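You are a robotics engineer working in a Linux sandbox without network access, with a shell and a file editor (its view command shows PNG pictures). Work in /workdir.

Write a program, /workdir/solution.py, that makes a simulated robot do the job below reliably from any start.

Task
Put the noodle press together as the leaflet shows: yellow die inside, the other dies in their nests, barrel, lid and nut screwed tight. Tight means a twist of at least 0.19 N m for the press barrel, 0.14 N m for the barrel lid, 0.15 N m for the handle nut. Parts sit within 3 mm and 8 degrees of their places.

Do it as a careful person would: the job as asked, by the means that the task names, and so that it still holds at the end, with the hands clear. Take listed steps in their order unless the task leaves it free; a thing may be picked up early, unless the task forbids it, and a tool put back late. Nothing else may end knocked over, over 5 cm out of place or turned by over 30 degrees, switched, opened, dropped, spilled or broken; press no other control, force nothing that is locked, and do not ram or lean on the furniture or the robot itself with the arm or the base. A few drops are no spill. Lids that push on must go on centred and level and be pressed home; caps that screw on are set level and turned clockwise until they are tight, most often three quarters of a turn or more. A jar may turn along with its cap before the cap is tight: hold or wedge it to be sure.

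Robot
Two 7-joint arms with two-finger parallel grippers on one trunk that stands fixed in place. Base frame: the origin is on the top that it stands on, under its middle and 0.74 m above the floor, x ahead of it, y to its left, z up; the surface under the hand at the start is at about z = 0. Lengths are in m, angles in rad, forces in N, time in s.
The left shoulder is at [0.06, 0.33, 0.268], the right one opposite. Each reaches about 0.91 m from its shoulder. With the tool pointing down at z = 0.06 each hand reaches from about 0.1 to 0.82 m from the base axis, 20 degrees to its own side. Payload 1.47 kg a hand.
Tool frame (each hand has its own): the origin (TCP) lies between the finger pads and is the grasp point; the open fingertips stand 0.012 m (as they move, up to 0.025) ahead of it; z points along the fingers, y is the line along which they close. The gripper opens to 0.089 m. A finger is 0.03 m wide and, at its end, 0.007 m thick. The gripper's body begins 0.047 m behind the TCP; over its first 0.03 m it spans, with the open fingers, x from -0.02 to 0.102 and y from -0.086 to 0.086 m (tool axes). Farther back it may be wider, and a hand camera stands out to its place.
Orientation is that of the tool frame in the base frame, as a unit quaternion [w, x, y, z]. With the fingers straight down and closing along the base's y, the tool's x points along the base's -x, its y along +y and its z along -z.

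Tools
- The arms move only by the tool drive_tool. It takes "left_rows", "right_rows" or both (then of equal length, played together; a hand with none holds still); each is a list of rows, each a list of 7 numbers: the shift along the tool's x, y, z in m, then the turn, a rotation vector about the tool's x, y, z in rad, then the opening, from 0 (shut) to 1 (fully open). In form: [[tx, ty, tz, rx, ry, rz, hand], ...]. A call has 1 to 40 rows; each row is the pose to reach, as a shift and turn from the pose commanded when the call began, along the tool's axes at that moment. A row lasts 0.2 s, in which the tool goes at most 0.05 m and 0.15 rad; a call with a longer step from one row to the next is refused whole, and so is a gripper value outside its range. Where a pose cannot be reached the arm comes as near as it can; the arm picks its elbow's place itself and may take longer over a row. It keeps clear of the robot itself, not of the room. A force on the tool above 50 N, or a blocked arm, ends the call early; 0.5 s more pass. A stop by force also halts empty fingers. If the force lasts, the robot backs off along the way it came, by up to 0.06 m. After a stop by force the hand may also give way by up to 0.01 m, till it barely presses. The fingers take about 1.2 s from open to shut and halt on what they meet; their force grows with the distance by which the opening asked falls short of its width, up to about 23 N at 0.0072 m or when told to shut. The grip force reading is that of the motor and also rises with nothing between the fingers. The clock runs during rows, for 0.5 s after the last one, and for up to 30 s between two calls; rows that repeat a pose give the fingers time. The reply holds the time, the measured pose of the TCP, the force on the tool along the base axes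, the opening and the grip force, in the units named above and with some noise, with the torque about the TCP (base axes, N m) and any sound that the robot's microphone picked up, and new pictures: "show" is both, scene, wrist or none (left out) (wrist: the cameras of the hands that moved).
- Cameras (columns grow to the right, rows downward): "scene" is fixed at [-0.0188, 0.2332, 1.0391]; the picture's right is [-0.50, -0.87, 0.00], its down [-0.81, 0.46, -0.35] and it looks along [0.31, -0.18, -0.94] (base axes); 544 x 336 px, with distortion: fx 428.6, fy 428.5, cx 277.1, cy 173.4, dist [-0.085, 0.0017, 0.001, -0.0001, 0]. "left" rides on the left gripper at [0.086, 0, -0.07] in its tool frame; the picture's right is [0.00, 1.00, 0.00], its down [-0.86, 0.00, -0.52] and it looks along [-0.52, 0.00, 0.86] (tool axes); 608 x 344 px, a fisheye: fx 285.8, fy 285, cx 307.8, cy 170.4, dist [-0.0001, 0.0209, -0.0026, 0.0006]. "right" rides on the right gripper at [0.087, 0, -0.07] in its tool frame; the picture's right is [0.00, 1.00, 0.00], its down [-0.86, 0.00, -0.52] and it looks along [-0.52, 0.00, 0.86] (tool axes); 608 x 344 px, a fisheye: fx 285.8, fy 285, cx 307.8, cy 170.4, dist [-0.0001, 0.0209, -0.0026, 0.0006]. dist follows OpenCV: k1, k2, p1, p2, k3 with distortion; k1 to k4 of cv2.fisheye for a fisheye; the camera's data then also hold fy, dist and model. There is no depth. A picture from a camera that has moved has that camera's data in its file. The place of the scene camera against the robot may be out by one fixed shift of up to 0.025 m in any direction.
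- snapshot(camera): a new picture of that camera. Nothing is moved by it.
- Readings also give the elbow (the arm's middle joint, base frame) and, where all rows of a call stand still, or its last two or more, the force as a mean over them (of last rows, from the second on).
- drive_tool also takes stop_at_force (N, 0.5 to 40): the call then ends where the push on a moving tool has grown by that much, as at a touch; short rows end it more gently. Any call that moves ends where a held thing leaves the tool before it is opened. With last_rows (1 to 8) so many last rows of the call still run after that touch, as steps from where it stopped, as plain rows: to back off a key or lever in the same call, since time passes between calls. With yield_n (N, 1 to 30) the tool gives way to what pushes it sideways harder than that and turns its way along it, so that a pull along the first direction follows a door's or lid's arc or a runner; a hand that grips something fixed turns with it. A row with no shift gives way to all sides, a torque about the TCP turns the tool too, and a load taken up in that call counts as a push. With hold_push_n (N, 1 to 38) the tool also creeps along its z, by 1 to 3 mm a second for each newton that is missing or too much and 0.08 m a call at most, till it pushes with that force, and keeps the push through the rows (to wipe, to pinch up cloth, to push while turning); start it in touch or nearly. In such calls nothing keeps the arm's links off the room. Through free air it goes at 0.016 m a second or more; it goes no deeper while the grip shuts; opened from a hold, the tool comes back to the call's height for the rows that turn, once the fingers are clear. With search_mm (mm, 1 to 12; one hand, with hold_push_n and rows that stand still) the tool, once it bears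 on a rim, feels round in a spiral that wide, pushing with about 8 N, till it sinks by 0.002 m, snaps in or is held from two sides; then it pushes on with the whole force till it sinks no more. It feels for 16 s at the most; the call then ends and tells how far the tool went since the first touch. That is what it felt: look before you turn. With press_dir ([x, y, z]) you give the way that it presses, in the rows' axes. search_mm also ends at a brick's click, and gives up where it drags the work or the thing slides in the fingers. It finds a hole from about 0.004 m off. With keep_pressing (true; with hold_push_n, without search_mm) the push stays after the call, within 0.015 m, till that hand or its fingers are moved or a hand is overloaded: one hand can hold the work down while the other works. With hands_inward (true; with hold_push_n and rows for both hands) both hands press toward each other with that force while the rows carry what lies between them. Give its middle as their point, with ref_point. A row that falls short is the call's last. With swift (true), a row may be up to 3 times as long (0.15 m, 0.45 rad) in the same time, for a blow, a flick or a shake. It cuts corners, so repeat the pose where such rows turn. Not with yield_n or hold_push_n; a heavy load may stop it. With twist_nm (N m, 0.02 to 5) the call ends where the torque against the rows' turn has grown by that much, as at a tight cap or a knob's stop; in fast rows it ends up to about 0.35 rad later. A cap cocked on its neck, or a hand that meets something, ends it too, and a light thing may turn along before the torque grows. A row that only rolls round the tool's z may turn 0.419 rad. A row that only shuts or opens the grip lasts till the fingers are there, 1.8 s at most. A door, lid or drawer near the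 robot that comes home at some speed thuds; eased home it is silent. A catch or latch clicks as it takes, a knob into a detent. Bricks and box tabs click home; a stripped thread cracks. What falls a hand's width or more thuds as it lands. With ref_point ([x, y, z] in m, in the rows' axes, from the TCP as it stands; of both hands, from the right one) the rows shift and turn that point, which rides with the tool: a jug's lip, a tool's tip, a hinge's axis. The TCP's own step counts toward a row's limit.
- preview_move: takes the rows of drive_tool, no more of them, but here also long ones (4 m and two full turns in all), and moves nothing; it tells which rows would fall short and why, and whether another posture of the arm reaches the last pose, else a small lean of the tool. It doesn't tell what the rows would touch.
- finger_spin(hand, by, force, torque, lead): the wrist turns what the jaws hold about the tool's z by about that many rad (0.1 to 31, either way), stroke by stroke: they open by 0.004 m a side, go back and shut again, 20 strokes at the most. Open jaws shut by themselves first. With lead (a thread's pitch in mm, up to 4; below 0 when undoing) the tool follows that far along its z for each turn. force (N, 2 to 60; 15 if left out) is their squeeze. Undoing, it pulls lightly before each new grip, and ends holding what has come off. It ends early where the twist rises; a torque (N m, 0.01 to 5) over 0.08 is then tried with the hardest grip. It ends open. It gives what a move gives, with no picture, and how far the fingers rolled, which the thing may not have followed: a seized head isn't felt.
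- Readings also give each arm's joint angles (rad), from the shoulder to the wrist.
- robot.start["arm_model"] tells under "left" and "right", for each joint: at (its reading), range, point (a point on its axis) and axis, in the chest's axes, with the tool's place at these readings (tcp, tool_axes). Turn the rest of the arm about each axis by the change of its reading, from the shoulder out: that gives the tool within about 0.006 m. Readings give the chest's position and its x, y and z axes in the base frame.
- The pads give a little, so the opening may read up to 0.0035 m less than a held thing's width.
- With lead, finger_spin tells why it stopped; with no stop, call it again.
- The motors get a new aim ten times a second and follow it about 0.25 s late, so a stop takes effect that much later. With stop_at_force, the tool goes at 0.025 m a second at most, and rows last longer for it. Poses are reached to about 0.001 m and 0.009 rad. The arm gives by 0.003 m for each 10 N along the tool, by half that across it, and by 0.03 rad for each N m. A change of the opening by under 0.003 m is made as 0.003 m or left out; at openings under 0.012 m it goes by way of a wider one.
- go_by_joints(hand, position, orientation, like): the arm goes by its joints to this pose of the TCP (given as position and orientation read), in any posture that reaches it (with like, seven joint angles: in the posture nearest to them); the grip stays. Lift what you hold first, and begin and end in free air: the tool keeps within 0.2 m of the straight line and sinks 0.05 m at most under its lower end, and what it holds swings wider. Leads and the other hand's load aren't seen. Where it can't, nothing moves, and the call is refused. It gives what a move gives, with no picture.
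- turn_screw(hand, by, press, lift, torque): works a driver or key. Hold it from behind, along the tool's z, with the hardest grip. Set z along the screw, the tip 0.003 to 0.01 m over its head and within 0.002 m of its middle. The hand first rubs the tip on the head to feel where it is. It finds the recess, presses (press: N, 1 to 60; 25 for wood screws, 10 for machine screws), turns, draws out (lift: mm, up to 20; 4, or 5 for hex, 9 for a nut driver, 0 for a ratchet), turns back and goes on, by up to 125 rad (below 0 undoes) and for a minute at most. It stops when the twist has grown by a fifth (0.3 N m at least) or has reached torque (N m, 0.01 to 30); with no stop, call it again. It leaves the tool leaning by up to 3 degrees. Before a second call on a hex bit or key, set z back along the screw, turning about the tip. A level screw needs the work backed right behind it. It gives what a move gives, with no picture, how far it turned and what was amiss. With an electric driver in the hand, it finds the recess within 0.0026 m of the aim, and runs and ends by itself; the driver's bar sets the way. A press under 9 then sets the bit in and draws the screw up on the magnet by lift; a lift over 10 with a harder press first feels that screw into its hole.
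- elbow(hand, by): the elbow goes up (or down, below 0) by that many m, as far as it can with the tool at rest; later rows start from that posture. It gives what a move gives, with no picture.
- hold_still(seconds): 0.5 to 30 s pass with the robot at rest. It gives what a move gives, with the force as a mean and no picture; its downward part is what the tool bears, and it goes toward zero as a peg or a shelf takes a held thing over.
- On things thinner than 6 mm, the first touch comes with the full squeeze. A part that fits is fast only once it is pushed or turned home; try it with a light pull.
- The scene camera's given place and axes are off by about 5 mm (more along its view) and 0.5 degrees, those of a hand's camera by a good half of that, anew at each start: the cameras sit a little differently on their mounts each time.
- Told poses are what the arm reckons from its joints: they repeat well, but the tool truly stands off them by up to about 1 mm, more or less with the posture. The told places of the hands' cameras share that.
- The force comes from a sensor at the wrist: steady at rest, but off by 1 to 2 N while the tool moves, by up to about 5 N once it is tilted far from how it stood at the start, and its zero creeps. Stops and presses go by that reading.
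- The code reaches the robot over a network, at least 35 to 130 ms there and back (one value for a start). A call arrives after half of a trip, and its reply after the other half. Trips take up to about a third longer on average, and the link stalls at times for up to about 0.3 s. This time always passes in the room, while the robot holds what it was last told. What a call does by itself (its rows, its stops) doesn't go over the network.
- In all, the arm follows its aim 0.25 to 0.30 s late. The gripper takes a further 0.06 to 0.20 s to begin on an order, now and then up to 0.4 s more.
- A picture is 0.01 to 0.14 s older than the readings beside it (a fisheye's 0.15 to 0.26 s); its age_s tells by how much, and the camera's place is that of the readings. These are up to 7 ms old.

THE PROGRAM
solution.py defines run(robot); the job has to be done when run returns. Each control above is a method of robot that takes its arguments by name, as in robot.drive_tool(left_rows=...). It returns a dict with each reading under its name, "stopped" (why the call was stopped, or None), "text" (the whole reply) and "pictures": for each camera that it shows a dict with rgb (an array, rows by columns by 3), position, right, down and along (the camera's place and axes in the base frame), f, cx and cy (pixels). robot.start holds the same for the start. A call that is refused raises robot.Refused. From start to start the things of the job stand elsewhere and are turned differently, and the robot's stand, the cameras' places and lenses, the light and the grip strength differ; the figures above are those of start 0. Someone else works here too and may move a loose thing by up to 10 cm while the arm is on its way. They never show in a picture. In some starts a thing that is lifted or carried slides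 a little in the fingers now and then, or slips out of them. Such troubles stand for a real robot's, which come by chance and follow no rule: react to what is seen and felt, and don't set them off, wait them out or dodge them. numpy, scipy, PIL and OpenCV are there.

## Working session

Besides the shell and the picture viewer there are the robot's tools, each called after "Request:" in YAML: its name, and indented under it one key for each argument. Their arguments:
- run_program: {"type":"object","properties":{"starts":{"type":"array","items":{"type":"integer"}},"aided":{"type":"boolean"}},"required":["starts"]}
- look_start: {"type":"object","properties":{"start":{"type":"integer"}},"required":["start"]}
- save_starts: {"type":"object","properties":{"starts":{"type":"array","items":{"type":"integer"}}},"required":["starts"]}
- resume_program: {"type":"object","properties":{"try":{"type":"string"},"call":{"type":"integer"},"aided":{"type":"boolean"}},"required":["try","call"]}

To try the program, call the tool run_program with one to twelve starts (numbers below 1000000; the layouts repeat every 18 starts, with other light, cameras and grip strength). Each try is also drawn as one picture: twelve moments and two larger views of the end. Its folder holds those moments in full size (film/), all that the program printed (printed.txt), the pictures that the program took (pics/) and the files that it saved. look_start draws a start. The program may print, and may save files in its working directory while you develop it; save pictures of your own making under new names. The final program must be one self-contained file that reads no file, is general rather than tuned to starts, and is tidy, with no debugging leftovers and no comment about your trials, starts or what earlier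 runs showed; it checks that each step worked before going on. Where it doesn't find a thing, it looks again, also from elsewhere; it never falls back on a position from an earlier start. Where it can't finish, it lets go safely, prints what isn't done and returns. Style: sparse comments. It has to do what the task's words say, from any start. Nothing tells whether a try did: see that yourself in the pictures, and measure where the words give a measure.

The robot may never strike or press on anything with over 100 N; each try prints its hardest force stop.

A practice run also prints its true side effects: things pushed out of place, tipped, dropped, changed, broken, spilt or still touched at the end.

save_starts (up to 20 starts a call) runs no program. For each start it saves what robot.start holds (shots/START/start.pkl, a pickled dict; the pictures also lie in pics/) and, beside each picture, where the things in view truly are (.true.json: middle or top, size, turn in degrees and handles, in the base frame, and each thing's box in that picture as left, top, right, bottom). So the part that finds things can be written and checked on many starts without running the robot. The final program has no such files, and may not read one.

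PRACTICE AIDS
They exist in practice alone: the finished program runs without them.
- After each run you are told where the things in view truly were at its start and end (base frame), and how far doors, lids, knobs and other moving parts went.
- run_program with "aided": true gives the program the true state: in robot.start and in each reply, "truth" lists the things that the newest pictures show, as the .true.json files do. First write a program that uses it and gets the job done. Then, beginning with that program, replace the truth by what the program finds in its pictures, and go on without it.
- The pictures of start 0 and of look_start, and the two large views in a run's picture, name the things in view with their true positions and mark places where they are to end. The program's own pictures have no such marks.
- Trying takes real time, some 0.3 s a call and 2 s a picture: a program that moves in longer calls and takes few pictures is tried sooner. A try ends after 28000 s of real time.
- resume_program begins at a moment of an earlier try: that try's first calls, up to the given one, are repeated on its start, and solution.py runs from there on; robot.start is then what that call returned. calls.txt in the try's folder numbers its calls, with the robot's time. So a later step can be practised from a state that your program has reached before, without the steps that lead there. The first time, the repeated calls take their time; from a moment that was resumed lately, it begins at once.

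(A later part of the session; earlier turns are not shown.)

```bash
cd /workdir && cat src/f_job.py
```

```text
# ---------------------------------------------------------------- the parts

class Part:
    """Given in mm: its width between the pads and the height of the fingertips over its foot, then the height of its foot
    where it meets the press, where lowering it ends, and where it belongs. A thread has a lead and a twist (N m) to reach."""

    def __init__(self, name, width, tips, entry, stop, home, place=(0, RING_Y), period=0.0, lead=0, twist=0.0,
                 headings=turns(16), aside=0.0, spare=20.0, squeeze=8.0, play=2.0):
        self.name, self.shape, self.period, self.lead, self.twist, self.headings = name, SHAPES[name], period, lead, twist, headings
        self.width, self.tips, self.entry, self.stop, self.home, self.aside, self.play = np.array([width, tips, entry, stop, home, aside, play]) / 1000
        self.open, self.shut = (width + spare) / 1000, (width - squeeze) / 1000
        self.place = np.array(place) / 1000
        self.hull = np.vstack([np.zeros(3)] + [solid.corners() for solid in self.shape])
        self.length, self.radius = self.hull[:, 2].max(), norm(self.hull[:, :2]).max()

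    def middle(self, T):
        return T[:3, 3] + self.length / 2 * T[:3, 2]

    def heights(self, T):
        return carry(T, self.hull)[:, 2]

    def settled(self, T, point):
        """T, tipped the short way to stand or lie on the table at a point."""
        axis = np.cross(T[:3, 2], (0, 0, 1))
        T = from_vector(np.r_[0, 0, 0, axis / (norm(axis) + 1e-9) * wrap(tilt_of(T), PI / 2)]) @ T
        return shifted(T, np.r_[point[:2] - self.middle(T)[:2], -self.heights(T).min()])

    def grips(self, T, leans):
        """Poses in the hand that it may get when it is taken from T."""
        reach = reach_of_tips(self.width)
        if abs(T[2, 2]) < 0.7:
            point, heading = T[:3, 3] + min(self.length / 2, 0.045) * T[:3, 2], np.arctan2(T[1, 2], T[0, 2])
            tools = [downward(point, heading + turn, lean) @ pose(z=min(self.length / 3, 0.014) - reach) for turn in (0, PI) for lean in leans]
            tools = [raised(tool, max(0.002 - carry(tool, np.array([(-0.015, 0, reach), (0.015, 0, reach)]))[:, 2].min(), 0)) for tool in tools]
        else:
            foot = pose(*self.middle(T) - (0, 0, self.length / 2), yaw_of(T))
            tools = [foot @ downward((0, 0, self.tips), heading, lean) @ pose(0.013 * np.sign(lean), aside, -reach)
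                     for heading in self.headings for aside in {self.aside, -self.aside} for lean in ([0] if self.aside else leans)]
        return inverse(np.array(tools)) @ T


PARTS = [
    *(Part(name, 50.8, 3, 16, 12.5, 10, (k * NEST_PITCH, NEST_Y)) for k, name in zip((-1, 0, 1), DIES)),
    Part("holder", 58.8, 17, 73, 64, 64, period=PI),
    Part("yellow die", 50.8, 5, 94, 89, 72),
    Part("gasket", 8.4, 0, 94, 94, 81, aside=21.1, spare=7.6, squeeze=8.4),
    Part("barrel", 50.8, 48, 94, 94, 86, lead=3, twist=0.33, spare=24),
    Part("plunger", 12, 95, 166, 81, 81, spare=28),
    Part("lid", 58, 7, 213, 161, 153, lead=3, twist=0.3, play=4),
    Part("buffer ring", 28, 3, 213, 186, 171, squeeze=6, play=17),
    Part("handle", 24, 3, 213, 187, 187, period=PI, headings=(0, PI)),
    Part("nut", 25.6, 4, 213, 209, 203, lead=1, twist=0.22),
]
GASKET, BARREL, HANDLE, NUT = (PARTS[k] for k in (5, 6, 10, 11))
LEANS = np.radians([0, 22, -22, 40, -37, 52, -50])
STROKE = 5 * PI / 8
NO_PLAN = np.inf, None, None, None
PLAIN_SIGHT = 0.3


def best_of(spots):
    """The best spot for each hand and goal, in order."""
    best = {}
    for spot in sorted(spots, key=lambda s: s.cost):
        best.setdefault((spot.hand, spot.index), spot)
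    return list(best.values())


def cheapest(*plans):
    return min(plans, key=lambda plan: plan[0])


def way_back(tools):
    return np.array([0, 0, 0.15]) - 0.1 * tools[..., :3, 2] * (1, 1, 0)


# ---------------------------------------------------------------- taking things from the table

class Fetcher(Scene):
    """Picks parts up and puts them down."""

    def picks(self, part, T, leans):
        """Spots from which to take the part at T, each with the grip that it gives."""
        grips = part.grips(T, leans)
        tools = T @ inverse(grips)
        ignore = [part.name, "rest"] if part is GASKET and T[2, 3] > 0.012 else [part.name]
        costs = np.arccos(np.clip(-tools[:, 2, 2], 0, 1)) * (tilt_of(T) < 0.7)
        spots = best_of(s for hand in HANDS for s in self.spots(hand, tools, way_back(tools), load_of(part.open), ignore, costs))
        return [(spot, grips[spot.index]) for spot in spots]

    def rests(self, part, hand, grip, point):
        """Spots that set the part down at a point of the table; upright costs least."""
        ways = (part.settled(downward((0, 0, 0), 0, lean) @ grip, np.zeros(2)) for lean in (-0.5, 0.5))
        ways = {round(tilt_of(T) / (PI / 2)): T for T in ways}
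        tools = np.array([pose(*point, 0.006, yaw) @ T @ inverse(grip) for T in ways.values() for yaw in turns(16)])
        return self.spots(hand, tools, way_back(tools), load_of(part.open), [part.name], 4.0 * np.repeat(list(ways), 16))

    def sight(self, hand, part):
        """Look at a part that lies under the hand. After a search for it, a poor view is let pass."""
        before = self.things[part.name]
        T, support = best_fit(part.shape, [before], [self.look(hand)], ON_TABLE, self.solids([part.name]))
        if support > PLAIN_SIGHT:
            self.things[part.name] = aligned(T, before, part.period)
        elif not self.attempt:
            raise Trouble(f"the {part.name} is not where it was")
        return self.things[part.name]

    def pick(self, part, spot, grip):
        hand = spot.hand
        self.withdraw(hand)
        self.jaws(hand, part.open)
        self.go(spot)
        T = self.sight(hand, part)
        goal = T @ inverse(grip)
        above = part.heights(T).max() + 0.05 - goal[2, 3]
        self.line(hand, shifted(goal, spot.back * above / spot.back[2]), touch=10)
        T = self.sight(hand, part)
        goal = T @ inverse(grip)
        if part.tips:
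            self.line(hand, goal, 0.005, touch=8)
        else:
            self.line(hand, raised(goal, -0.003), 0.003, touch=2.5)
        if self.tool(hand)[2, 3] > goal[2, 3] + 0.002:
            raise Trouble(f"the fingers met something on the way to the {part.name}")
        excess = self.jaws(hand, part.shut) - part.width
        if not -min(part.width / 6, 0.004) < excess < 0.005:
            raise Trouble(f"the fingers did not close on the {part.name}")
        # Only the knurled half, which belongs at the bottom, is this wide.
        if part is BARREL and tilt_of(T) < 0.1 and excess > 0.002:
            T = T @ pose(z=part.length, roll=PI)
        self.handled.add(part.name)
        del self.things[part.name]
        self.held[hand] = part.name, shifted(inverse(self.tool(hand)) @ T, (0, (inverse(goal) @ self.tool(hand))[1, 3], 0))
        self.withdraw(hand)

    def release(self, hand, part, T):
        self.held[hand], self.things[part.name] = None, T
        self.jaws(hand, min(part.open, part.width + 0.008))

    def put_down(self, part, spot):
        hand, grip = spot.hand, self.held[spot.hand][1]
        self.go(spot)
        if self.line(hand, raised(spot.goal, 0.025), touch=10):
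            raise Trouble(f"the {part.name} met something over the table")
        self.line(hand, raised(spot.goal, -0.012), 0.003, touch=4)
        T = self.tool(hand) @ grip
        self.release(hand, part, part.settled(T, part.middle(T)))
        self.jaws(hand, part.open)
        self.withdraw(hand)


# ---------------------------------------------------------------- building the press

class Job(Fetcher):

    def __init__(self, robot):
        super().__init__(robot)
        self.handle_turn, self.done = 0.0, []

    def target(self, part, height):
        return self.things["stand"] @ pose(*part.place, height, self.handle_turn * (part is HANDLE))

    def seats(self, part, hand, grip, others=None):
        """Spots that lower the part into its place."""
        T = self.target(part, part.stop + 0.006)
        tools = np.array([T @ pose(yaw=yaw) @ inverse(grip) for yaw in turns(2 if part.period else 16)])
        if tools[0, 2, 2] > -0.98:
            return []
        return self.spots(hand, tools, (0, 0, max(part.entry + 0.035, 0.15) - part.stop), load_of(part.open), [part.name],
                          others=others, sweep=STROKE * bool(part.lead or part is HANDLE))

    def plan(self, part, T):
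        """The cheapest pick after which the same hand can lower the part into its place."""
        tried, best = set(), NO_PLAN
        for spot, grip in self.picks(part, T, [0]) if tilt_of(T) < 0.07 else []:
            key = spot.hand, spot.index if part.period else grip[1, 3] > 0.01
            if key not in tried and spot.cost < best[0] - 0.7:
                tried.add(key)
                for seat in self.seats(part, spot.hand, grip)[:1]:
                    best = cheapest(best, (spot.cost + seat.cost, spot, grip, None))
        return best

    def detour(self, part, T, picks):
        """The cheapest way from one of these picks to a better place on the table, and on from there:
        its cost, the spot and grip to take the part, and the spot to set it down."""
        radius = part.radius if tilt_of(T) < 0.7 else max(part.radius, part.length / 2)
        best, fallback = NO_PLAN, 20
        for number, point in enumerate(self.free_places(part.name, T[:3, 3], radius)[:12] if picks else []):
            if best[0] < 1.5 + number:
                break
            later = 1 + min(self.plan(part, pose(*point))[0], fallback)
            for spot, grip in picks:
                for rest in self.rests(part, spot.hand, grip, point)[:1] if later + spot.cost < best[0] else []:
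                    best = cheapest(best, (later + spot.cost + rest.cost, spot, grip, rest))
        return best

    def fetch(self, part):
        """Get the part into a hand that can bring it to its place."""
        for _ in range(5):
            T = self.things[part.name]
            plan = self.plan(part, T)
            if plan[0] > 3:
                picks = self.picks(part, T, LEANS)
                picks = [pick for hand in HANDS for pick in [p for p in picks if p[0].hand == hand][:4 if tilt_of(T) < 0.7 else 14]]
                plan = cheapest(plan, self.detour(part, T, picks))
            _, spot, grip, rest = plan
            if not spot:
                break
            self.pick(part, spot, grip)
            if not rest:
                return spot.hand
            self.put_down(part, rest)
        raise Trouble(f"no hand gets at the {part.name}")

    def set_aside(self, hand, part):
        """Put down what the hand holds."""
        grip = self.held[hand][1]
        rest = self.detour(part, self.tool(hand) @ grip, [(Spot(hand, *[None] * 4, 0, 0), grip)])[3]
        if not rest:
            raise Trouble(f"there is no place to put the {part.name} down")
        self.put_down(part, rest)

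    def sight_press(self, views, part, blockers):
        """Correct the place of the press from views of where this part goes; tells whether it shows plainly."""
        T = self.target(part, part.entry)
        shape = placed([s for name in self.press if name != part.name for s in placed(SHAPES[name], self.things[name])], inverse(T))
        seen, support = best_fit(shape, [T], views, (0.002, 0.002, 0, 0, 0, 0.01), blockers)
        if support > PLAIN_SIGHT:
            self.things.update({name: seen @ inverse(T) @ self.things[name] for name in self.press})
        return support > PLAIN_SIGHT

    def sight_grip(self, hand, part, view):
        """The pose of the part in the hand."""
        tool = self.tool(hand)
        T, support = best_fit(part.shape, [tool @ self.held[hand][1]], [view], (0.0015, 0.0003, 0.0002, 0.002, 0.003, 0.04), axes=tool[:3, :3])
        if support < PLAIN_SIGHT and self.attempt < 2:
            raise Trouble(f"the {part.name} has slid in the fingers")
        return T

    def insert(self, hand, part):
        spots = self.seats(part, hand, self.held[hand][1])
        if not spots:
            raise Trouble(f"the {hand} hand cannot bring the {part.name} to its place")
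        self.go(spots[0])
        if self.line(hand, raised(spots[0].goal, part.entry + 0.03 - part.stop), touch=10):
            raise Trouble(f"the {part.name} met something over the press")
        view = self.look(hand)
        T = self.sight_grip(hand, part, view)
        if not self.sight_press([view], part, placed(part.shape, T)) and not self.press_doubted:
            self.press_doubted = True
            raise Trouble("the press is not where it was")
        target = aligned(self.target(part, part.stop), T, part.period)
        goal = target @ inverse(pose(*T[:3, 3], yaw_of(T))) @ self.tool(hand)
        self.line(hand, raised(goal, part.entry - part.stop + 0.008), touch=8)
        for searches in itertools.count():
            self.line(hand, raised(goal, -0.004), 0.003, touch=4)
            high = self.tool(hand)[2, 3] - goal[2, 3]
            if high < part.play:
                break
            if searches > 2 * (part is HANDLE):
                raise Trouble(f"the {part.name} does not go in")
            if part is HANDLE and high < 0.02:
                self.find_square(hand)
            else:
                self.drive(hand, np.zeros((2, 6)), hold_push_n=5, search_mm=3)
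            goal[:2, 3] = self.tool(hand)[:2, 3]
        self.line(hand, raised(self.aim[hand], 0.001))
        self.release(hand, part, self.target(part, part.stop if part.lead else part.home))
        self.withdraw(hand)

    def find_square(self, hand):
        """Turn the handle, pressing lightly, till it has passed a square's quarter turn; then turn it back with the plunger."""
        before = self.aim[hand]
        self.drive(hand, np.outer(np.arange(1, 41), (0, 0, 0, 0, 0, 0.042)), hold_push_n=3)
        self.line(hand, shifted(before, self.tool(hand)[:3, 3] - before[:3, 3]))

    def seen_in_place(self, part, height, views):
        """The part's pose, if the views show it in its place with its foot at this height."""
        if views and self.sight_press(views, part, placed(part.shape, self.target(part, height))):
            target = self.target(part, height)
            T, support = best_fit(part.shape, [target], views, (0.0015, 0.0015, 0, 0, 0, 0.04), self.solids([part.name]))
            if support > 0.36 and norm((T - target)[:2, 3]) < 0.004:
                self.things[part.name] = target
                if part.name not in self.press:
                    self.press.append(part.name)
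                return T
        return None

    def check(self, hand, part, height):
        T = self.seen_in_place(part, height, [self.look(hand)])
        if T is None:
            if part.name in self.press:
                self.press.remove(part.name)
            raise Trouble(f"the {part.name} does not seem to sit in its place")
        return T

    def turners(self, part, hands=HANDS, others=None):
        grip = part.grips(np.eye(4), [0])[0]
        return best_of(spot for hand in hands for spot in self.seats(part, hand, grip, others))

    def holds(self, headings):
        """The best pair of spots: one hand takes an end of the handle, level and along a heading, and the other the nut."""
        axis = self.target(HANDLE, HANDLE.home + 0.008)[:3, 3]
        tools = np.array([downward(axis, heading, -PI / 2) @ pose(z=-0.063) for heading in headings])
        costs = 0.3 * (np.abs(wrap(headings - yaw_of(self.things["stand"]), PI)) > 0.01)
        load, pairs = load_of(0.05), []
        for hold in best_of(s for hand in HANDS for s in self.spots(hand, tools, -0.06 * tools[:, :3, 2], load, ["handle", "nut"], costs)):
            if len(pairs) < 4:
                others = self.body(hold.hand, hold.way, load)
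                pairs += [(hold, turner) for turner in self.turners(NUT, [other(hold.hand)], others)[:1]]
        if not pairs:
            raise Trouble("no hand can hold the handle")
        return min(pairs, key=lambda pair: pair[0].cost + pair[1].cost)

    def choose_handle_turn(self):
        turn = turns(24)
        self.handle_turn = turn[self.holds(yaw_of(self.things["stand"]) + turn)[0].index] % PI

    def stroke(self, hand, angle, **options):
        """Turn what is between the jaws clockwise, and roll back with them open; tells whether the twist ended it."""
        before = self.aim[hand]
        stopped = self.call("finger_spin", hand=hand, by=angle, force=20, **options)
        self.aim[hand], self.opening[hand] = self.tool(hand), self.width(hand)
        self.line(hand, raised(before, self.aim[hand][2, 3] - before[2, 3]))
        if stopped and "twist" not in stopped:
            raise Trouble(f"turning failed: {stopped}")
        return bool(stopped)

    def tighten(self, part):
        hold, spot = self.holds(yaw_of(self.things["handle"]) + turns(2)) if part is NUT else (None, None)
        spot = spot or next(iter(self.turners(part)), None)
        if not spot:
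            raise Trouble(f"no hand can turn the {part.name}")
        hand = spot.hand
        if hold:
            self.jaws(hold.hand, 0.05)
            self.go(hold)
            if self.line(hold.hand, hold.goal, 0.005, touch=6) or self.jaws(hold.hand, HANDLE.shut) < 0.02:
                raise Trouble("the fingers did not close on the handle")
        self.withdraw(hand)
        self.jaws(hand, part.open)
        self.go(spot)
        T = self.check(hand, part, self.things[part.name][2, 3])
        if self.line(hand, shifted(spot.goal, T[:3, 3] - (*spot.goal[:2, 3], part.stop + 0.006)), 0.005, touch=6):
            raise Trouble(f"the fingers met something on the way to the {part.name}")
        sink = part.lead / 1000 * STROKE / (2 * PI)
        for _ in range(int((part.stop - part.home) / sink) + 8):
            if self.stroke(hand, STROKE, torque=part.twist, lead=part.lead) and self.stroke(hand, 1.0, torque=part.twist, lead=part.lead):
                break
            self.things[part.name] = self.target(part, max(self.things[part.name][2, 3] - sink, part.home))
        else:
            raise Trouble(f"the {part.name} does not get tight")
        if hold:
            self.jaws(hold.hand, 0.05)
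            self.withdraw(hold.hand)
            if self.handle_turn > 0.1:
                for _ in range(2):
                    self.stroke(hand, self.handle_turn / 2)
                self.handle_turn = 0.0
                self.things["handle"] = self.target(HANDLE, HANDLE.home)
        self.withdraw(hand)
        self.check(hand, part, part.home)

    def let_go(self, part):
        """Free both hands, and get them clear."""
        for hand in HANDS:
            if self.way_out[hand] is not None and not self.held[hand]:
                self.jaws(hand, max(part.open, self.width(hand) + 0.008 * (part is NUT)))
            self.withdraw(hand)
        for hand in HANDS:
            if self.held[hand]:
                self.set_aside(hand, part)

    def search(self, part):
        """Look for a part round where it was, in its place, and then everywhere."""
        if part.name in self.things:
            last = self.things[part.name][:3, 3]
            views = self.views_round(last, (0.27 + last[2] * 0.6,) * 3)
            if self.find_near(part.name, views):
                return
            if norm((last - self.target(part, 0)[:3, 3])[:2]) < 0.06:
                for height in (part.stop, part.home) if part.lead else (part.home,):
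                    if self.seen_in_place(part, height, views) is not None:
                        return
        self.find_anywhere(part.name)

    def mount(self, part):
        """One attempt at a step of the leaflet; a later one first sets right what went wrong."""
        if self.attempt:
            in_hand = any(self.held.values())
            self.let_go(part)
            if self.press_doubted:
                self.find_press()
            if not in_hand and part.name not in self.press:
                self.search(part)
        elif part.name not in self.things:
            self.search(part)
        if part.name not in self.press:
            if part is HANDLE:
                self.choose_handle_turn()
            hand = self.fetch(part)
            self.insert(hand, part)
            self.check(hand, part, part.stop if part.lead else part.home)
        if part.lead:
            self.tighten(part)

    def work(self):
        self.survey([part.name for part in PARTS])
        for part in PARTS:
            self.press_doubted = False
            for self.attempt in range(8):
                if attempted(self.mount, part):
                    self.done.append(part.name)
                    break
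            else:
                return self.let_go(part)


def attempted(step, *arguments):
    try:
        step(*arguments)
    except Trouble as trouble:
        print(trouble)
        return False
    return True


def run(robot):
    job = Job(robot)
    attempted(job.work)
    for hand in 2 * HANDS:
        attempted(job.park, hand)
    missing = [part.name for part in PARTS if part.name not in job.done]
    print("not done: " + ", ".join(missing) if missing else "the press is put together")
```

```bash
cd /workdir && cat src/z_dev.py dev/main.py dev/drop.py lg.sh tmp/env.py tmp/drops.py
```

```text
import pickle, time, traceback
LOG=open('log.txt','w')
def log(*a): LOG.write(' '.join(map(str,a))+'\n'); LOG.flush()
np.set_printoptions(precision=4,suppress=True,linewidth=200)
NAMES={'press stand':'stand','thin noodle die':'yellow die','flat noodle die':'green die','thick noodle die':'orange die','wide noodle die':'blue die','die holder':'holder','barrel gasket':'gasket','press plunger':'plunger','buffer ring':'buffer ring','press handle':'handle','press barrel':'barrel','barrel lid':'lid','handle nut':'nut','leaflet':'leaflet','wooden rest':'rest'}
def true_pose(t):
    n=NAMES[t['name']]; a=np.radians(t['yaw']); x,y,z=t['centre']
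    if n=='barrel' and t['foot_top_z'][1]-t['foot_top_z'][0]<0.07: return pose(x,y,z,a,PI/2)@pose(z=-0.04)
    return pose(x,y,t['foot_top_z'][0],a)
class Spy:
    def __init__(s,robot):
        s.r=robot; s.Refused=robot.Refused; s.start=robot.start; s.n=0; s.truth={}; s.tag=''; s.f=open('views.pkl','wb'); s.note(s.start)
        pickle.dump({k:v for k,v in s.start.items() if k!='pictures'},s.f)
    def note(s,r):
        for t in r.get('truth') or []:
            if t['name'] in NAMES: s.truth[NAMES[t['name']]]=t
    def __getattr__(s,m):
        def f(**kw):
            s.n+=1; h=kw.get('hand') or ('left' if 'left_rows' in kw else 'right')
            try: r=getattr(s.r,m)(**kw)
            except s.Refused as e: log(f'#{s.n} {m} REFUSED {e}'); raise
            s.note(r)
            if h+'_position' in r:
                o={k:v for k,v in kw.items() if k not in('hand','position','orientation','like','left_rows','right_rows')}
                dq=f" dq={np.abs(np.array(kw['like'])-r[h+'_joint angles']).max():.3f}" if 'like' in kw else ''
                if 'like' in kw and np.abs(np.array(kw['like'])-r[h+'_joint angles']).max()>0.2: dq+=f" like={np.round(kw['like'],2).tolist()} got={np.round(r[h+'_joint angles'],2).tolist()}"
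                snd=[l for l in r['text'].split('\n') if l.startswith(('sound','fingers rolled','heard'))or 'thud' in l or 'crack' in l or 'felt' in l or 'first touch' in l]
                log(f"#{s.n} {m[:5]} {h[0]} t={r['t']} p={r[h+'_position']} F={r[h+'_ft_force']} w={r[h+'_grip_width']} g={r[h+'_grasp_force']} q7={r[h+'_joint angles'][6]} Tz={r[h+'_torque'][2]}{dq} {o or ''} {(r['stopped'] or '').replace('the force on the tool changed by as much as was asked; the commanded pose','FORCE')[:150]} {snd or ''}")
            if r.get('pictures'):
                pickle.dump(dict(n=s.n,tag=s.tag,state={k:v for k,v in r.items() if k not in('text','truth')},truth=dict(s.truth),seen=[NAMES.get(t['name']) for t in r.get('truth') or []]),s.f); s.f.flush()
            return r
        return f

LAST={}
_fit=fit
def fit(*a,**k):
    r=_fit(*a,**k); LAST['fit']=r; return r
def vec(A,B):
    v=np.r_[1000*(B[:3,3]-A[:3,3]),np.degrees(Rotation.from_matrix(B[:3,:3]@A[:3,:3].T).as_rotvec())]; return v.round(1).tolist()
_print=print
def print(*a): _print(*a); log('PRINT',*a)
class Dev(Job):
    def tr(s,n):
        t=s.robot.truth.get(n); return f"true={t['centre']} z={t['foot_top_z']} yaw={t['yaw']} tilt={t.get('tilt')}" if t else ''
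    def err(s,n,T):
        t=s.robot.truth.get(n)
        if not t: return ''
        p=[p for p in PARTS if p.name==n]; m=p[0].middle(T) if p else T[:3,3]
        return f"err={(1000*(m-t['centre']))[:2].round(1).tolist()} z={1000*T[2,3]:.1f}/{1000*t['foot_top_z'][0]:.0f} tilt={np.degrees(tilt_of(T)):.1f}/{t.get('tilt')} yaw={np.degrees(yaw_of(T)):.0f}/{t['yaw']:.0f}"
    def note(s,tag):
        s.robot.tag=tag
        pickle.dump(dict(n=s.robot.n,meta=tag,things=dict(s.things),held=dict(s.held),mounts={h:m.copy() for h,m in s.mounts.items()},press=list(s.press)),s.robot.g); s.robot.g.flush()
    def survey(s,names):
        s.robot.tag='survey'; super().survey(names); s.note('surveyed')
        for n,T in s.things.items(): log('FOUND',n,s.err(n,T))
    def mount(s,p): log('=====' if not s.attempt else '--- again',p.name,f'call {s.robot.n} cpu {time.process_time():.0f}'); s.note('place '+p.name); return super().mount(p)
    def search(s,p):
        s.note('search '+p.name)
        try: return super().search(p)
        finally: log('SEARCH',p.name,s.err(p.name,s.things[p.name]) if p.name in s.things else '',p.name in s.press); s.note('searched '+p.name)
    def tighten(s,p): log('===== tighten',p.name,f'call {s.robot.n}'); s.note('tighten '+p.name); return super().tighten(p)
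    def pick(s,p,spot,grip): log('PICK',p.name,spot.hand,f'{spot.cost:.1f} lean {np.degrees(np.arccos(np.clip(-spot.goal[2,2],-1,1))):.0f}'); s.picking=p; return super().pick(p,spot,grip)
    def put_down(s,p,spot): log('PUT',p.name,f'{spot.cost:.1f}',spot.goal[:3,3]); return super().put_down(p,spot)
    def sight(s,h,p):
        s.note('sight '+p.name)
        try: return super().sight(h,p)
        finally: log('SIGHT',p.name,s.err(p.name,s.things[p.name]) if p.name in s.things else '',f"s={LAST['fit'][1]:.2f}")
    def insert(s,h,p):
        s.robot.tag='insert '+p.name; return super().insert(h,p)
    def sight_grip(s,h,p,v):
        s.note('grip '+p.name); g=s.held[h][1]; r=super().sight_grip(h,p,v); F=LAST['fit']; t=s.tool(h)
        fr=best_fit(p.shape,[t@g],[v],(0.004,0.0003,0.004,0.003,0.1,0.05),axes=t[:3,:3])
        tr=s.robot.truth[p.name]; sl=1000*(carry(inverse(t),np.array([tr['centre']]))[0]-s.true_grip)
        log('GRIP',p.name,s.err(p.name,F[0]),f"s={F[1]:.2f}",'ch',vec(g,inverse(t)@F[0])[:1],f'free s={fr[1]:.2f}',np.array(vec(g,inverse(t)@fr[0]))[[0,2,4]].tolist(),'slide',sl.round(0).tolist()); return r
    def jaws(s,h,w):
        r=super().jaws(h,w)
        if getattr(s,'picking',None) and w<s.picking.width: s.true_grip=carry(inverse(s.tool(h)),np.array([s.robot.truth[s.picking.name]['centre']]))[0]; s.picking=None
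        return r
    def sight_press(s,v,p,b):
        T=s.target(p,0); r=super().sight_press(v,p,b); log('PRESS',s.err('stand',s.things['stand']),f"s={LAST['fit'][1]:.2f}",'change',vec(T,s.target(p,0))[:2],'axis',s.target(p,0)[:2,3]); return r
    def check(s,h,p,z):
        s.robot.tag='check '+p.name; s.note('check '+p.name)
        return super().check(h,p,z)
    def seen_in_place(s,p,z,views):
        try: return super().seen_in_place(p,z,views)
        finally: log('CHECK',p.name,s.err(p.name,LAST['fit'][0]),f"s={LAST['fit'][1]:.2f}",'off',vec(s.target(p,z),LAST['fit'][0])[:2],s.tr(p.name))
_run=run
def run(robot):
    global Job
    spy=Spy(robot); spy.g=open('meta.pkl','wb'); Job=Dev
    try: _run(spy)
    except Exception: print('CRASH',traceback.format_exc()[-600:]); log(traceback.format_exc())

class Drop(Dev):
    def work(s):
        s.survey([p.name for p in PARTS]); s.press_doubted=False
        seed=int(abs(s.things['stand'][0,3])*1e5); rng=np.random.default_rng(seed)
        built={0:0,1:4,2:6,3:7}[int(os.environ.get('B',seed%4))]
        log('built',built)
        for k,p in enumerate(PARTS):
            try:
                if k<built:
                    for s.attempt in range(2):
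                        if k in(4,5):
                            if attempted(lambda: s.insert(s.fetch(p),p)): s.press.append(p.name); break
                        elif attempted(s.mount,p): break
                    continue
                log('===== drop',p.name); s.attempt=1
                t=s.robot.truth[p.name]
                if norm(p.middle(s.things[p.name])[:2]-t['centre'][:2])>0.01: s.search(p)
                src=s.things[p.name][:3,3].copy()
                try: h=s.fetch(p)
                except Trouble as e:
                    print(e); s.let_go(p); s.search(p); h=s.fetch(p)
                g=s.held[h][1]; dst=s.target(p,0)[:3,3]; u=rng.choice([0.0,0.4,0.6,0.75,0.85,0.93,1.0]) if p is not GASKET else rng.choice([0.03,0.8,0.97])
                xy=src+(dst-src)*u+rng.normal(size=3)*0.003
                z=max(rng.uniform(0.15,0.2),max(s.things[n][2,3]+[q.length for q in PARTS if q.name==n][0] for n in s.press[1:])+0.04 if built else 0)
                sp=s.spots(h,[pose(*xy[:2],z,a)@inverse(g) for a in turns(8)],np.zeros(3),s.load(h))
                s.go(sp[0]); v=(dst-src)/norm(dst-src)*rng.uniform(0.0,0.03)*(u<0.9); v=v@s.aim[h][:3,:3]; w=rng.uniform(-0.12,0.12)*(u<0.9)
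                s.held[h]=None; o=s.opening[h]/MAX_WIDTH; big=min((p.width+0.012)/MAX_WIDTH,1)
                s.call('drive_tool',**{h+'_rows':[[*map(float,v*(i-1)*(i>1)),0,0,w*i,big] for i in range(1,5)]}); s.aim[h]=s.tool(h); s.way_out[h]=None; s.opening[h]=big*MAX_WIDTH
                s.things[p.name]=pose(*xy[:2]); s.jaws(h,0)
                s.note('dropped '+p.name)
                s.views_round(xy,(0.27+0.1*(built>6),)*4)
                t=s.robot.truth[p.name]; log('DROP',p.name,f'u={u} from',xy[:2].round(3),f'z={z:.2f}',t['centre'],t['foot_top_z'],'tilt',t['tilt'],'yaw',t['yaw'],'in stand frame',carry(inverse(s.things['stand']),np.array([t['centre']]))[0].round(3))
                T=pose(0,0,0,np.radians(t['yaw']),np.radians(t['tilt'])); s.things[p.name]=shifted(T,t['centre']-p.middle(T))
            except Trouble as e:
                print(e); attempted(s.let_go,p)
Dev=Drop
import os
#!/bin/bash
# lg.sh RUN [from-regex [to-regex]] : compact log without call lines ; CALLS=1 to include
f=runs/$1/log.txt
if [ -n "$2" ]; then sed -n "/$2/,/${3:-NOPE}/p" $f; else cat $f; fi | { if [ -z "$CALLS" ]; then grep -v "^#"; else cat; fi; } | grep -v -e FOUND -e '^  ' -e Traceback | sed -e 's/ z=-\?0.0\/0 tilt=0.0\/0//' -e 's/ true=.*//' -e 's/, /,/g' -e "s/'stop_at_force'/sf/" -e 's/ axis .*//' -e 's/ now lies on the row.*//' | cut -c1-${W:-170}
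import pickle,time,json,glob,sys
sys.path.insert(0,'/workdir')
import os
for f in sorted(glob.glob('/workdir/src/[a-y]_*.py')): exec(compile(open(f).read(),f,'exec'))
np.set_printoptions(precision=3,suppress=True,linewidth=150)
NAMES={'press stand':'stand','thin noodle die':'yellow die','flat noodle die':'green die','thick noodle die':'orange die','wide noodle die':'blue die','die holder':'holder','barrel gasket':'gasket','press plunger':'plunger','buffer ring':'buffer ring','press handle':'handle','press barrel':'barrel','barrel lid':'lid','handle nut':'nut','leaflet':'leaflet','wooden rest':'rest'}
def true_pose(t):
    n=NAMES[t['name']]; a=np.radians(t['yaw']); x,y,z=t['centre']
    if n=='barrel' and t['foot_top_z'][1]-t['foot_top_z'][0]<0.07: return pose(x,y,z,a,PI/2)@pose(z=-0.04)
    return pose(x,y,t['foot_top_z'][0],a)
class Fake:
    Refused=RuntimeError
    def __init__(s,k): s.start=pickle.load(open(f'/workdir/shots/{k}/start.pkl','rb'))
class Kin:
    """kinematic stand-in for the robot"""
    Refused=RuntimeError
    def __init__(s,k):
        s.start=pickle.load(open(f'/workdir/shots/{k}/start.pkl','rb')); s.s=dict(s.start); s.s['pictures']={}; s.n=0
        s.arms={h:Arm(s.start['arm_model'][h],np.array([0,0,0.268])) for h in HANDS}
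    def put(s,h,q):
        T=s.arms[h].forward(np.array([q]))[0][0]; s.s=dict(s.s); s.n+=1
        s.s[h+'_joint angles']=list(q); s.s[h+'_position']=T[:3,3].tolist(); s.s[h+'_orientation']=np.roll(Rotation.from_matrix(T[:3,:3]).as_quat(),1).tolist(); return s.s
    def go_by_joints(s,hand,position,orientation,like): return s.put(hand,like)
    def drive_tool(s,left_rows=None,right_rows=None,**kw):
        h='left' if left_rows else 'right'; a=s.arms[h]; q=np.array([s.s[h+'_joint angles']]); T=a.forward(q)[0][0]
        for r in left_rows or right_rows: q,_=a.follow((T@from_vector(np.array(r[:6])))[None],q)
        s.s[h+'_grip_width']=r[6]*MAX_WIDTH; return s.put(h,q[0])
def records(run):
    f=open(glob.glob(f'/workdir/runs/{run}/views.pkl')[0],'rb'); start=pickle.load(f); out=[]
    try:
        while 1: out.append(pickle.load(f))
    except EOFError: pass
    return start,out
def sheet(ims,cols,out='/workdir/tmp/a.png'):
    H=max(i.shape[0] for i in ims);W=max(i.shape[1] for i in ims)
    ims=[cv2.copyMakeBorder(np.ascontiguousarray(i),0,H-i.shape[0],0,W-i.shape[1],0) for i in ims]
    while len(ims)%cols: ims.append(np.zeros_like(ims[0]))
    cv2.imwrite(out,np.vstack([np.hstack(ims[j:j+cols]) for j in range(0,len(ims),cols)])[...,::-1])
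class Rec:
    def __init__(s,st): s.start=st
def load(run,tags=None):
    st,R=records(run); r=Scene(Rec(st)); V=[]
    for x in R:
        if tags and x['tag'] not in tags: continue
        r.state=x['state']
        for h,p in x['state']['pictures'].items():
            if h not in HANDS: continue
            v=r.view(h)
            v.hand,v.tag,v.rgb,v.tool,v.truth,v.n,v.width=h,x['tag'],p['rgb'],r.tool(h),{n:true_pose(t) for n,t in x['truth'].items()},x['n'],r.width(h); V.append(v)
    return r,V
def draw(v,solids,k=2,crop=True,blockers=(),gamma=0.8,pad=25,mask=False):
    im=(255*np.clip(v.rgb/np.percentile(v.rgb,99),0,1)**gamma).astype(np.uint8)
    if mask: im[v.range<FAR]//=2; im[v.range<FAR,2]+=100
    im=cv2.resize(im,None,fx=k,fy=k,interpolation=cv2.INTER_CUBIC if k>1 else cv2.INTER_AREA); U=[]
    for s in solids:
        P,uv,n=trace(v,s,blockers); U.append(uv)
        for p in (uv+0.5)*k-0.5: cv2.circle(im,tuple(np.round(p*16).astype(int).tolist()),8 if k<3 else 14,(0,255,0),-1,cv2.LINE_AA,4)
    U=np.vstack(U) if U else []
    if crop and len(U):
        a=np.maximum((U.min(0)-pad)*k,0).astype(int); b=((U.max(0)+pad)*k).astype(int); im=im[a[1]:b[1],a[0]:b[0]]
    return im[::-1,::-1]

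RUNS=['019_start3','020_start21','020_start18','020_start2','020_start10']+[f'022_start{k}' for k in(37,40,41,42,43,52,53)]

def metas(run):
    f=open(glob.glob(f'/workdir/runs/{run}/meta.pkl')[0],'rb'); out=[]
    try:
        while 1: out.append(pickle.load(f))
    except EOFError: pass
    return out
def loadm(run):
    """scene, views (with calibrated mounts), metas"""
    M=metas(run); st,R=records(run); r=Scene(Rec(st))
    if M:
        for h in HANDS: r.mounts[h][:]=M[0]['mounts'][h]
    V=[]
    for x in R:
        r.state=x['state']
        for h,p in x['state']['pictures'].items():
            if h not in HANDS: continue
            v=r.view(h)
            v.hand,v.tag,v.rgb,v.tool,v.truth,v.n,v.width=h,x['tag'],p['rgb'],r.tool(h),{n:true_pose(t) for n,t in x['truth'].items()},x['n'],r.width(h); v.raw=x['truth']; V.append(v)
    return r,V,M
exec(open('/workdir/tmp/env.py').read())
DROPRUNS=['032_start22','032_start24','032_start29','032_start30','032_start31','032_start33']
def drops(runs=DROPRUNS):
    for run in runs:
        r,V,M=loadm(run)
        for k,m in enumerate(M):
            if m['meta'].startswith('dropped'):
                end=M[k+1]['n'] if k+1<len(M) else 1e9; name=m['meta'][8:]
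                vs=[v for v in V if m['n']<v.n<=end][:4]
                if vs: yield run,r,V,m,name,vs,vs[-1].raw[name]
def patch(v,p,half=0.06,size=200):
    uv=v.project(np.array([p],float))[0]; h=half/norm(p-v.eye)*v.focal[0]
    im=(255*np.clip(v.rgb/np.percentile(v.rgb,99),0,1)**0.8).astype(np.uint8)
    k=size/2/h; A=np.float32([[-k,0,size/2+k*uv[0]],[0,-k,size/2+k*uv[1]]])
    return cv2.warpAffine(im,A,(size,size),flags=cv2.INTER_CUBIC),A
def stored(kind):
    for run,m,n,d in pickle.load(open('/workdir/tmp/grips.pkl','rb')):
        if m['meta'].startswith(kind):
            v=View.__new__(View); v.__dict__.update(d); v.image=v.image.astype(np.float32); v.range=v.range.astype(np.float32); v.rgb=v.image
            yield run,m,n,v
PART={p.name:p for p in PARTS}
```

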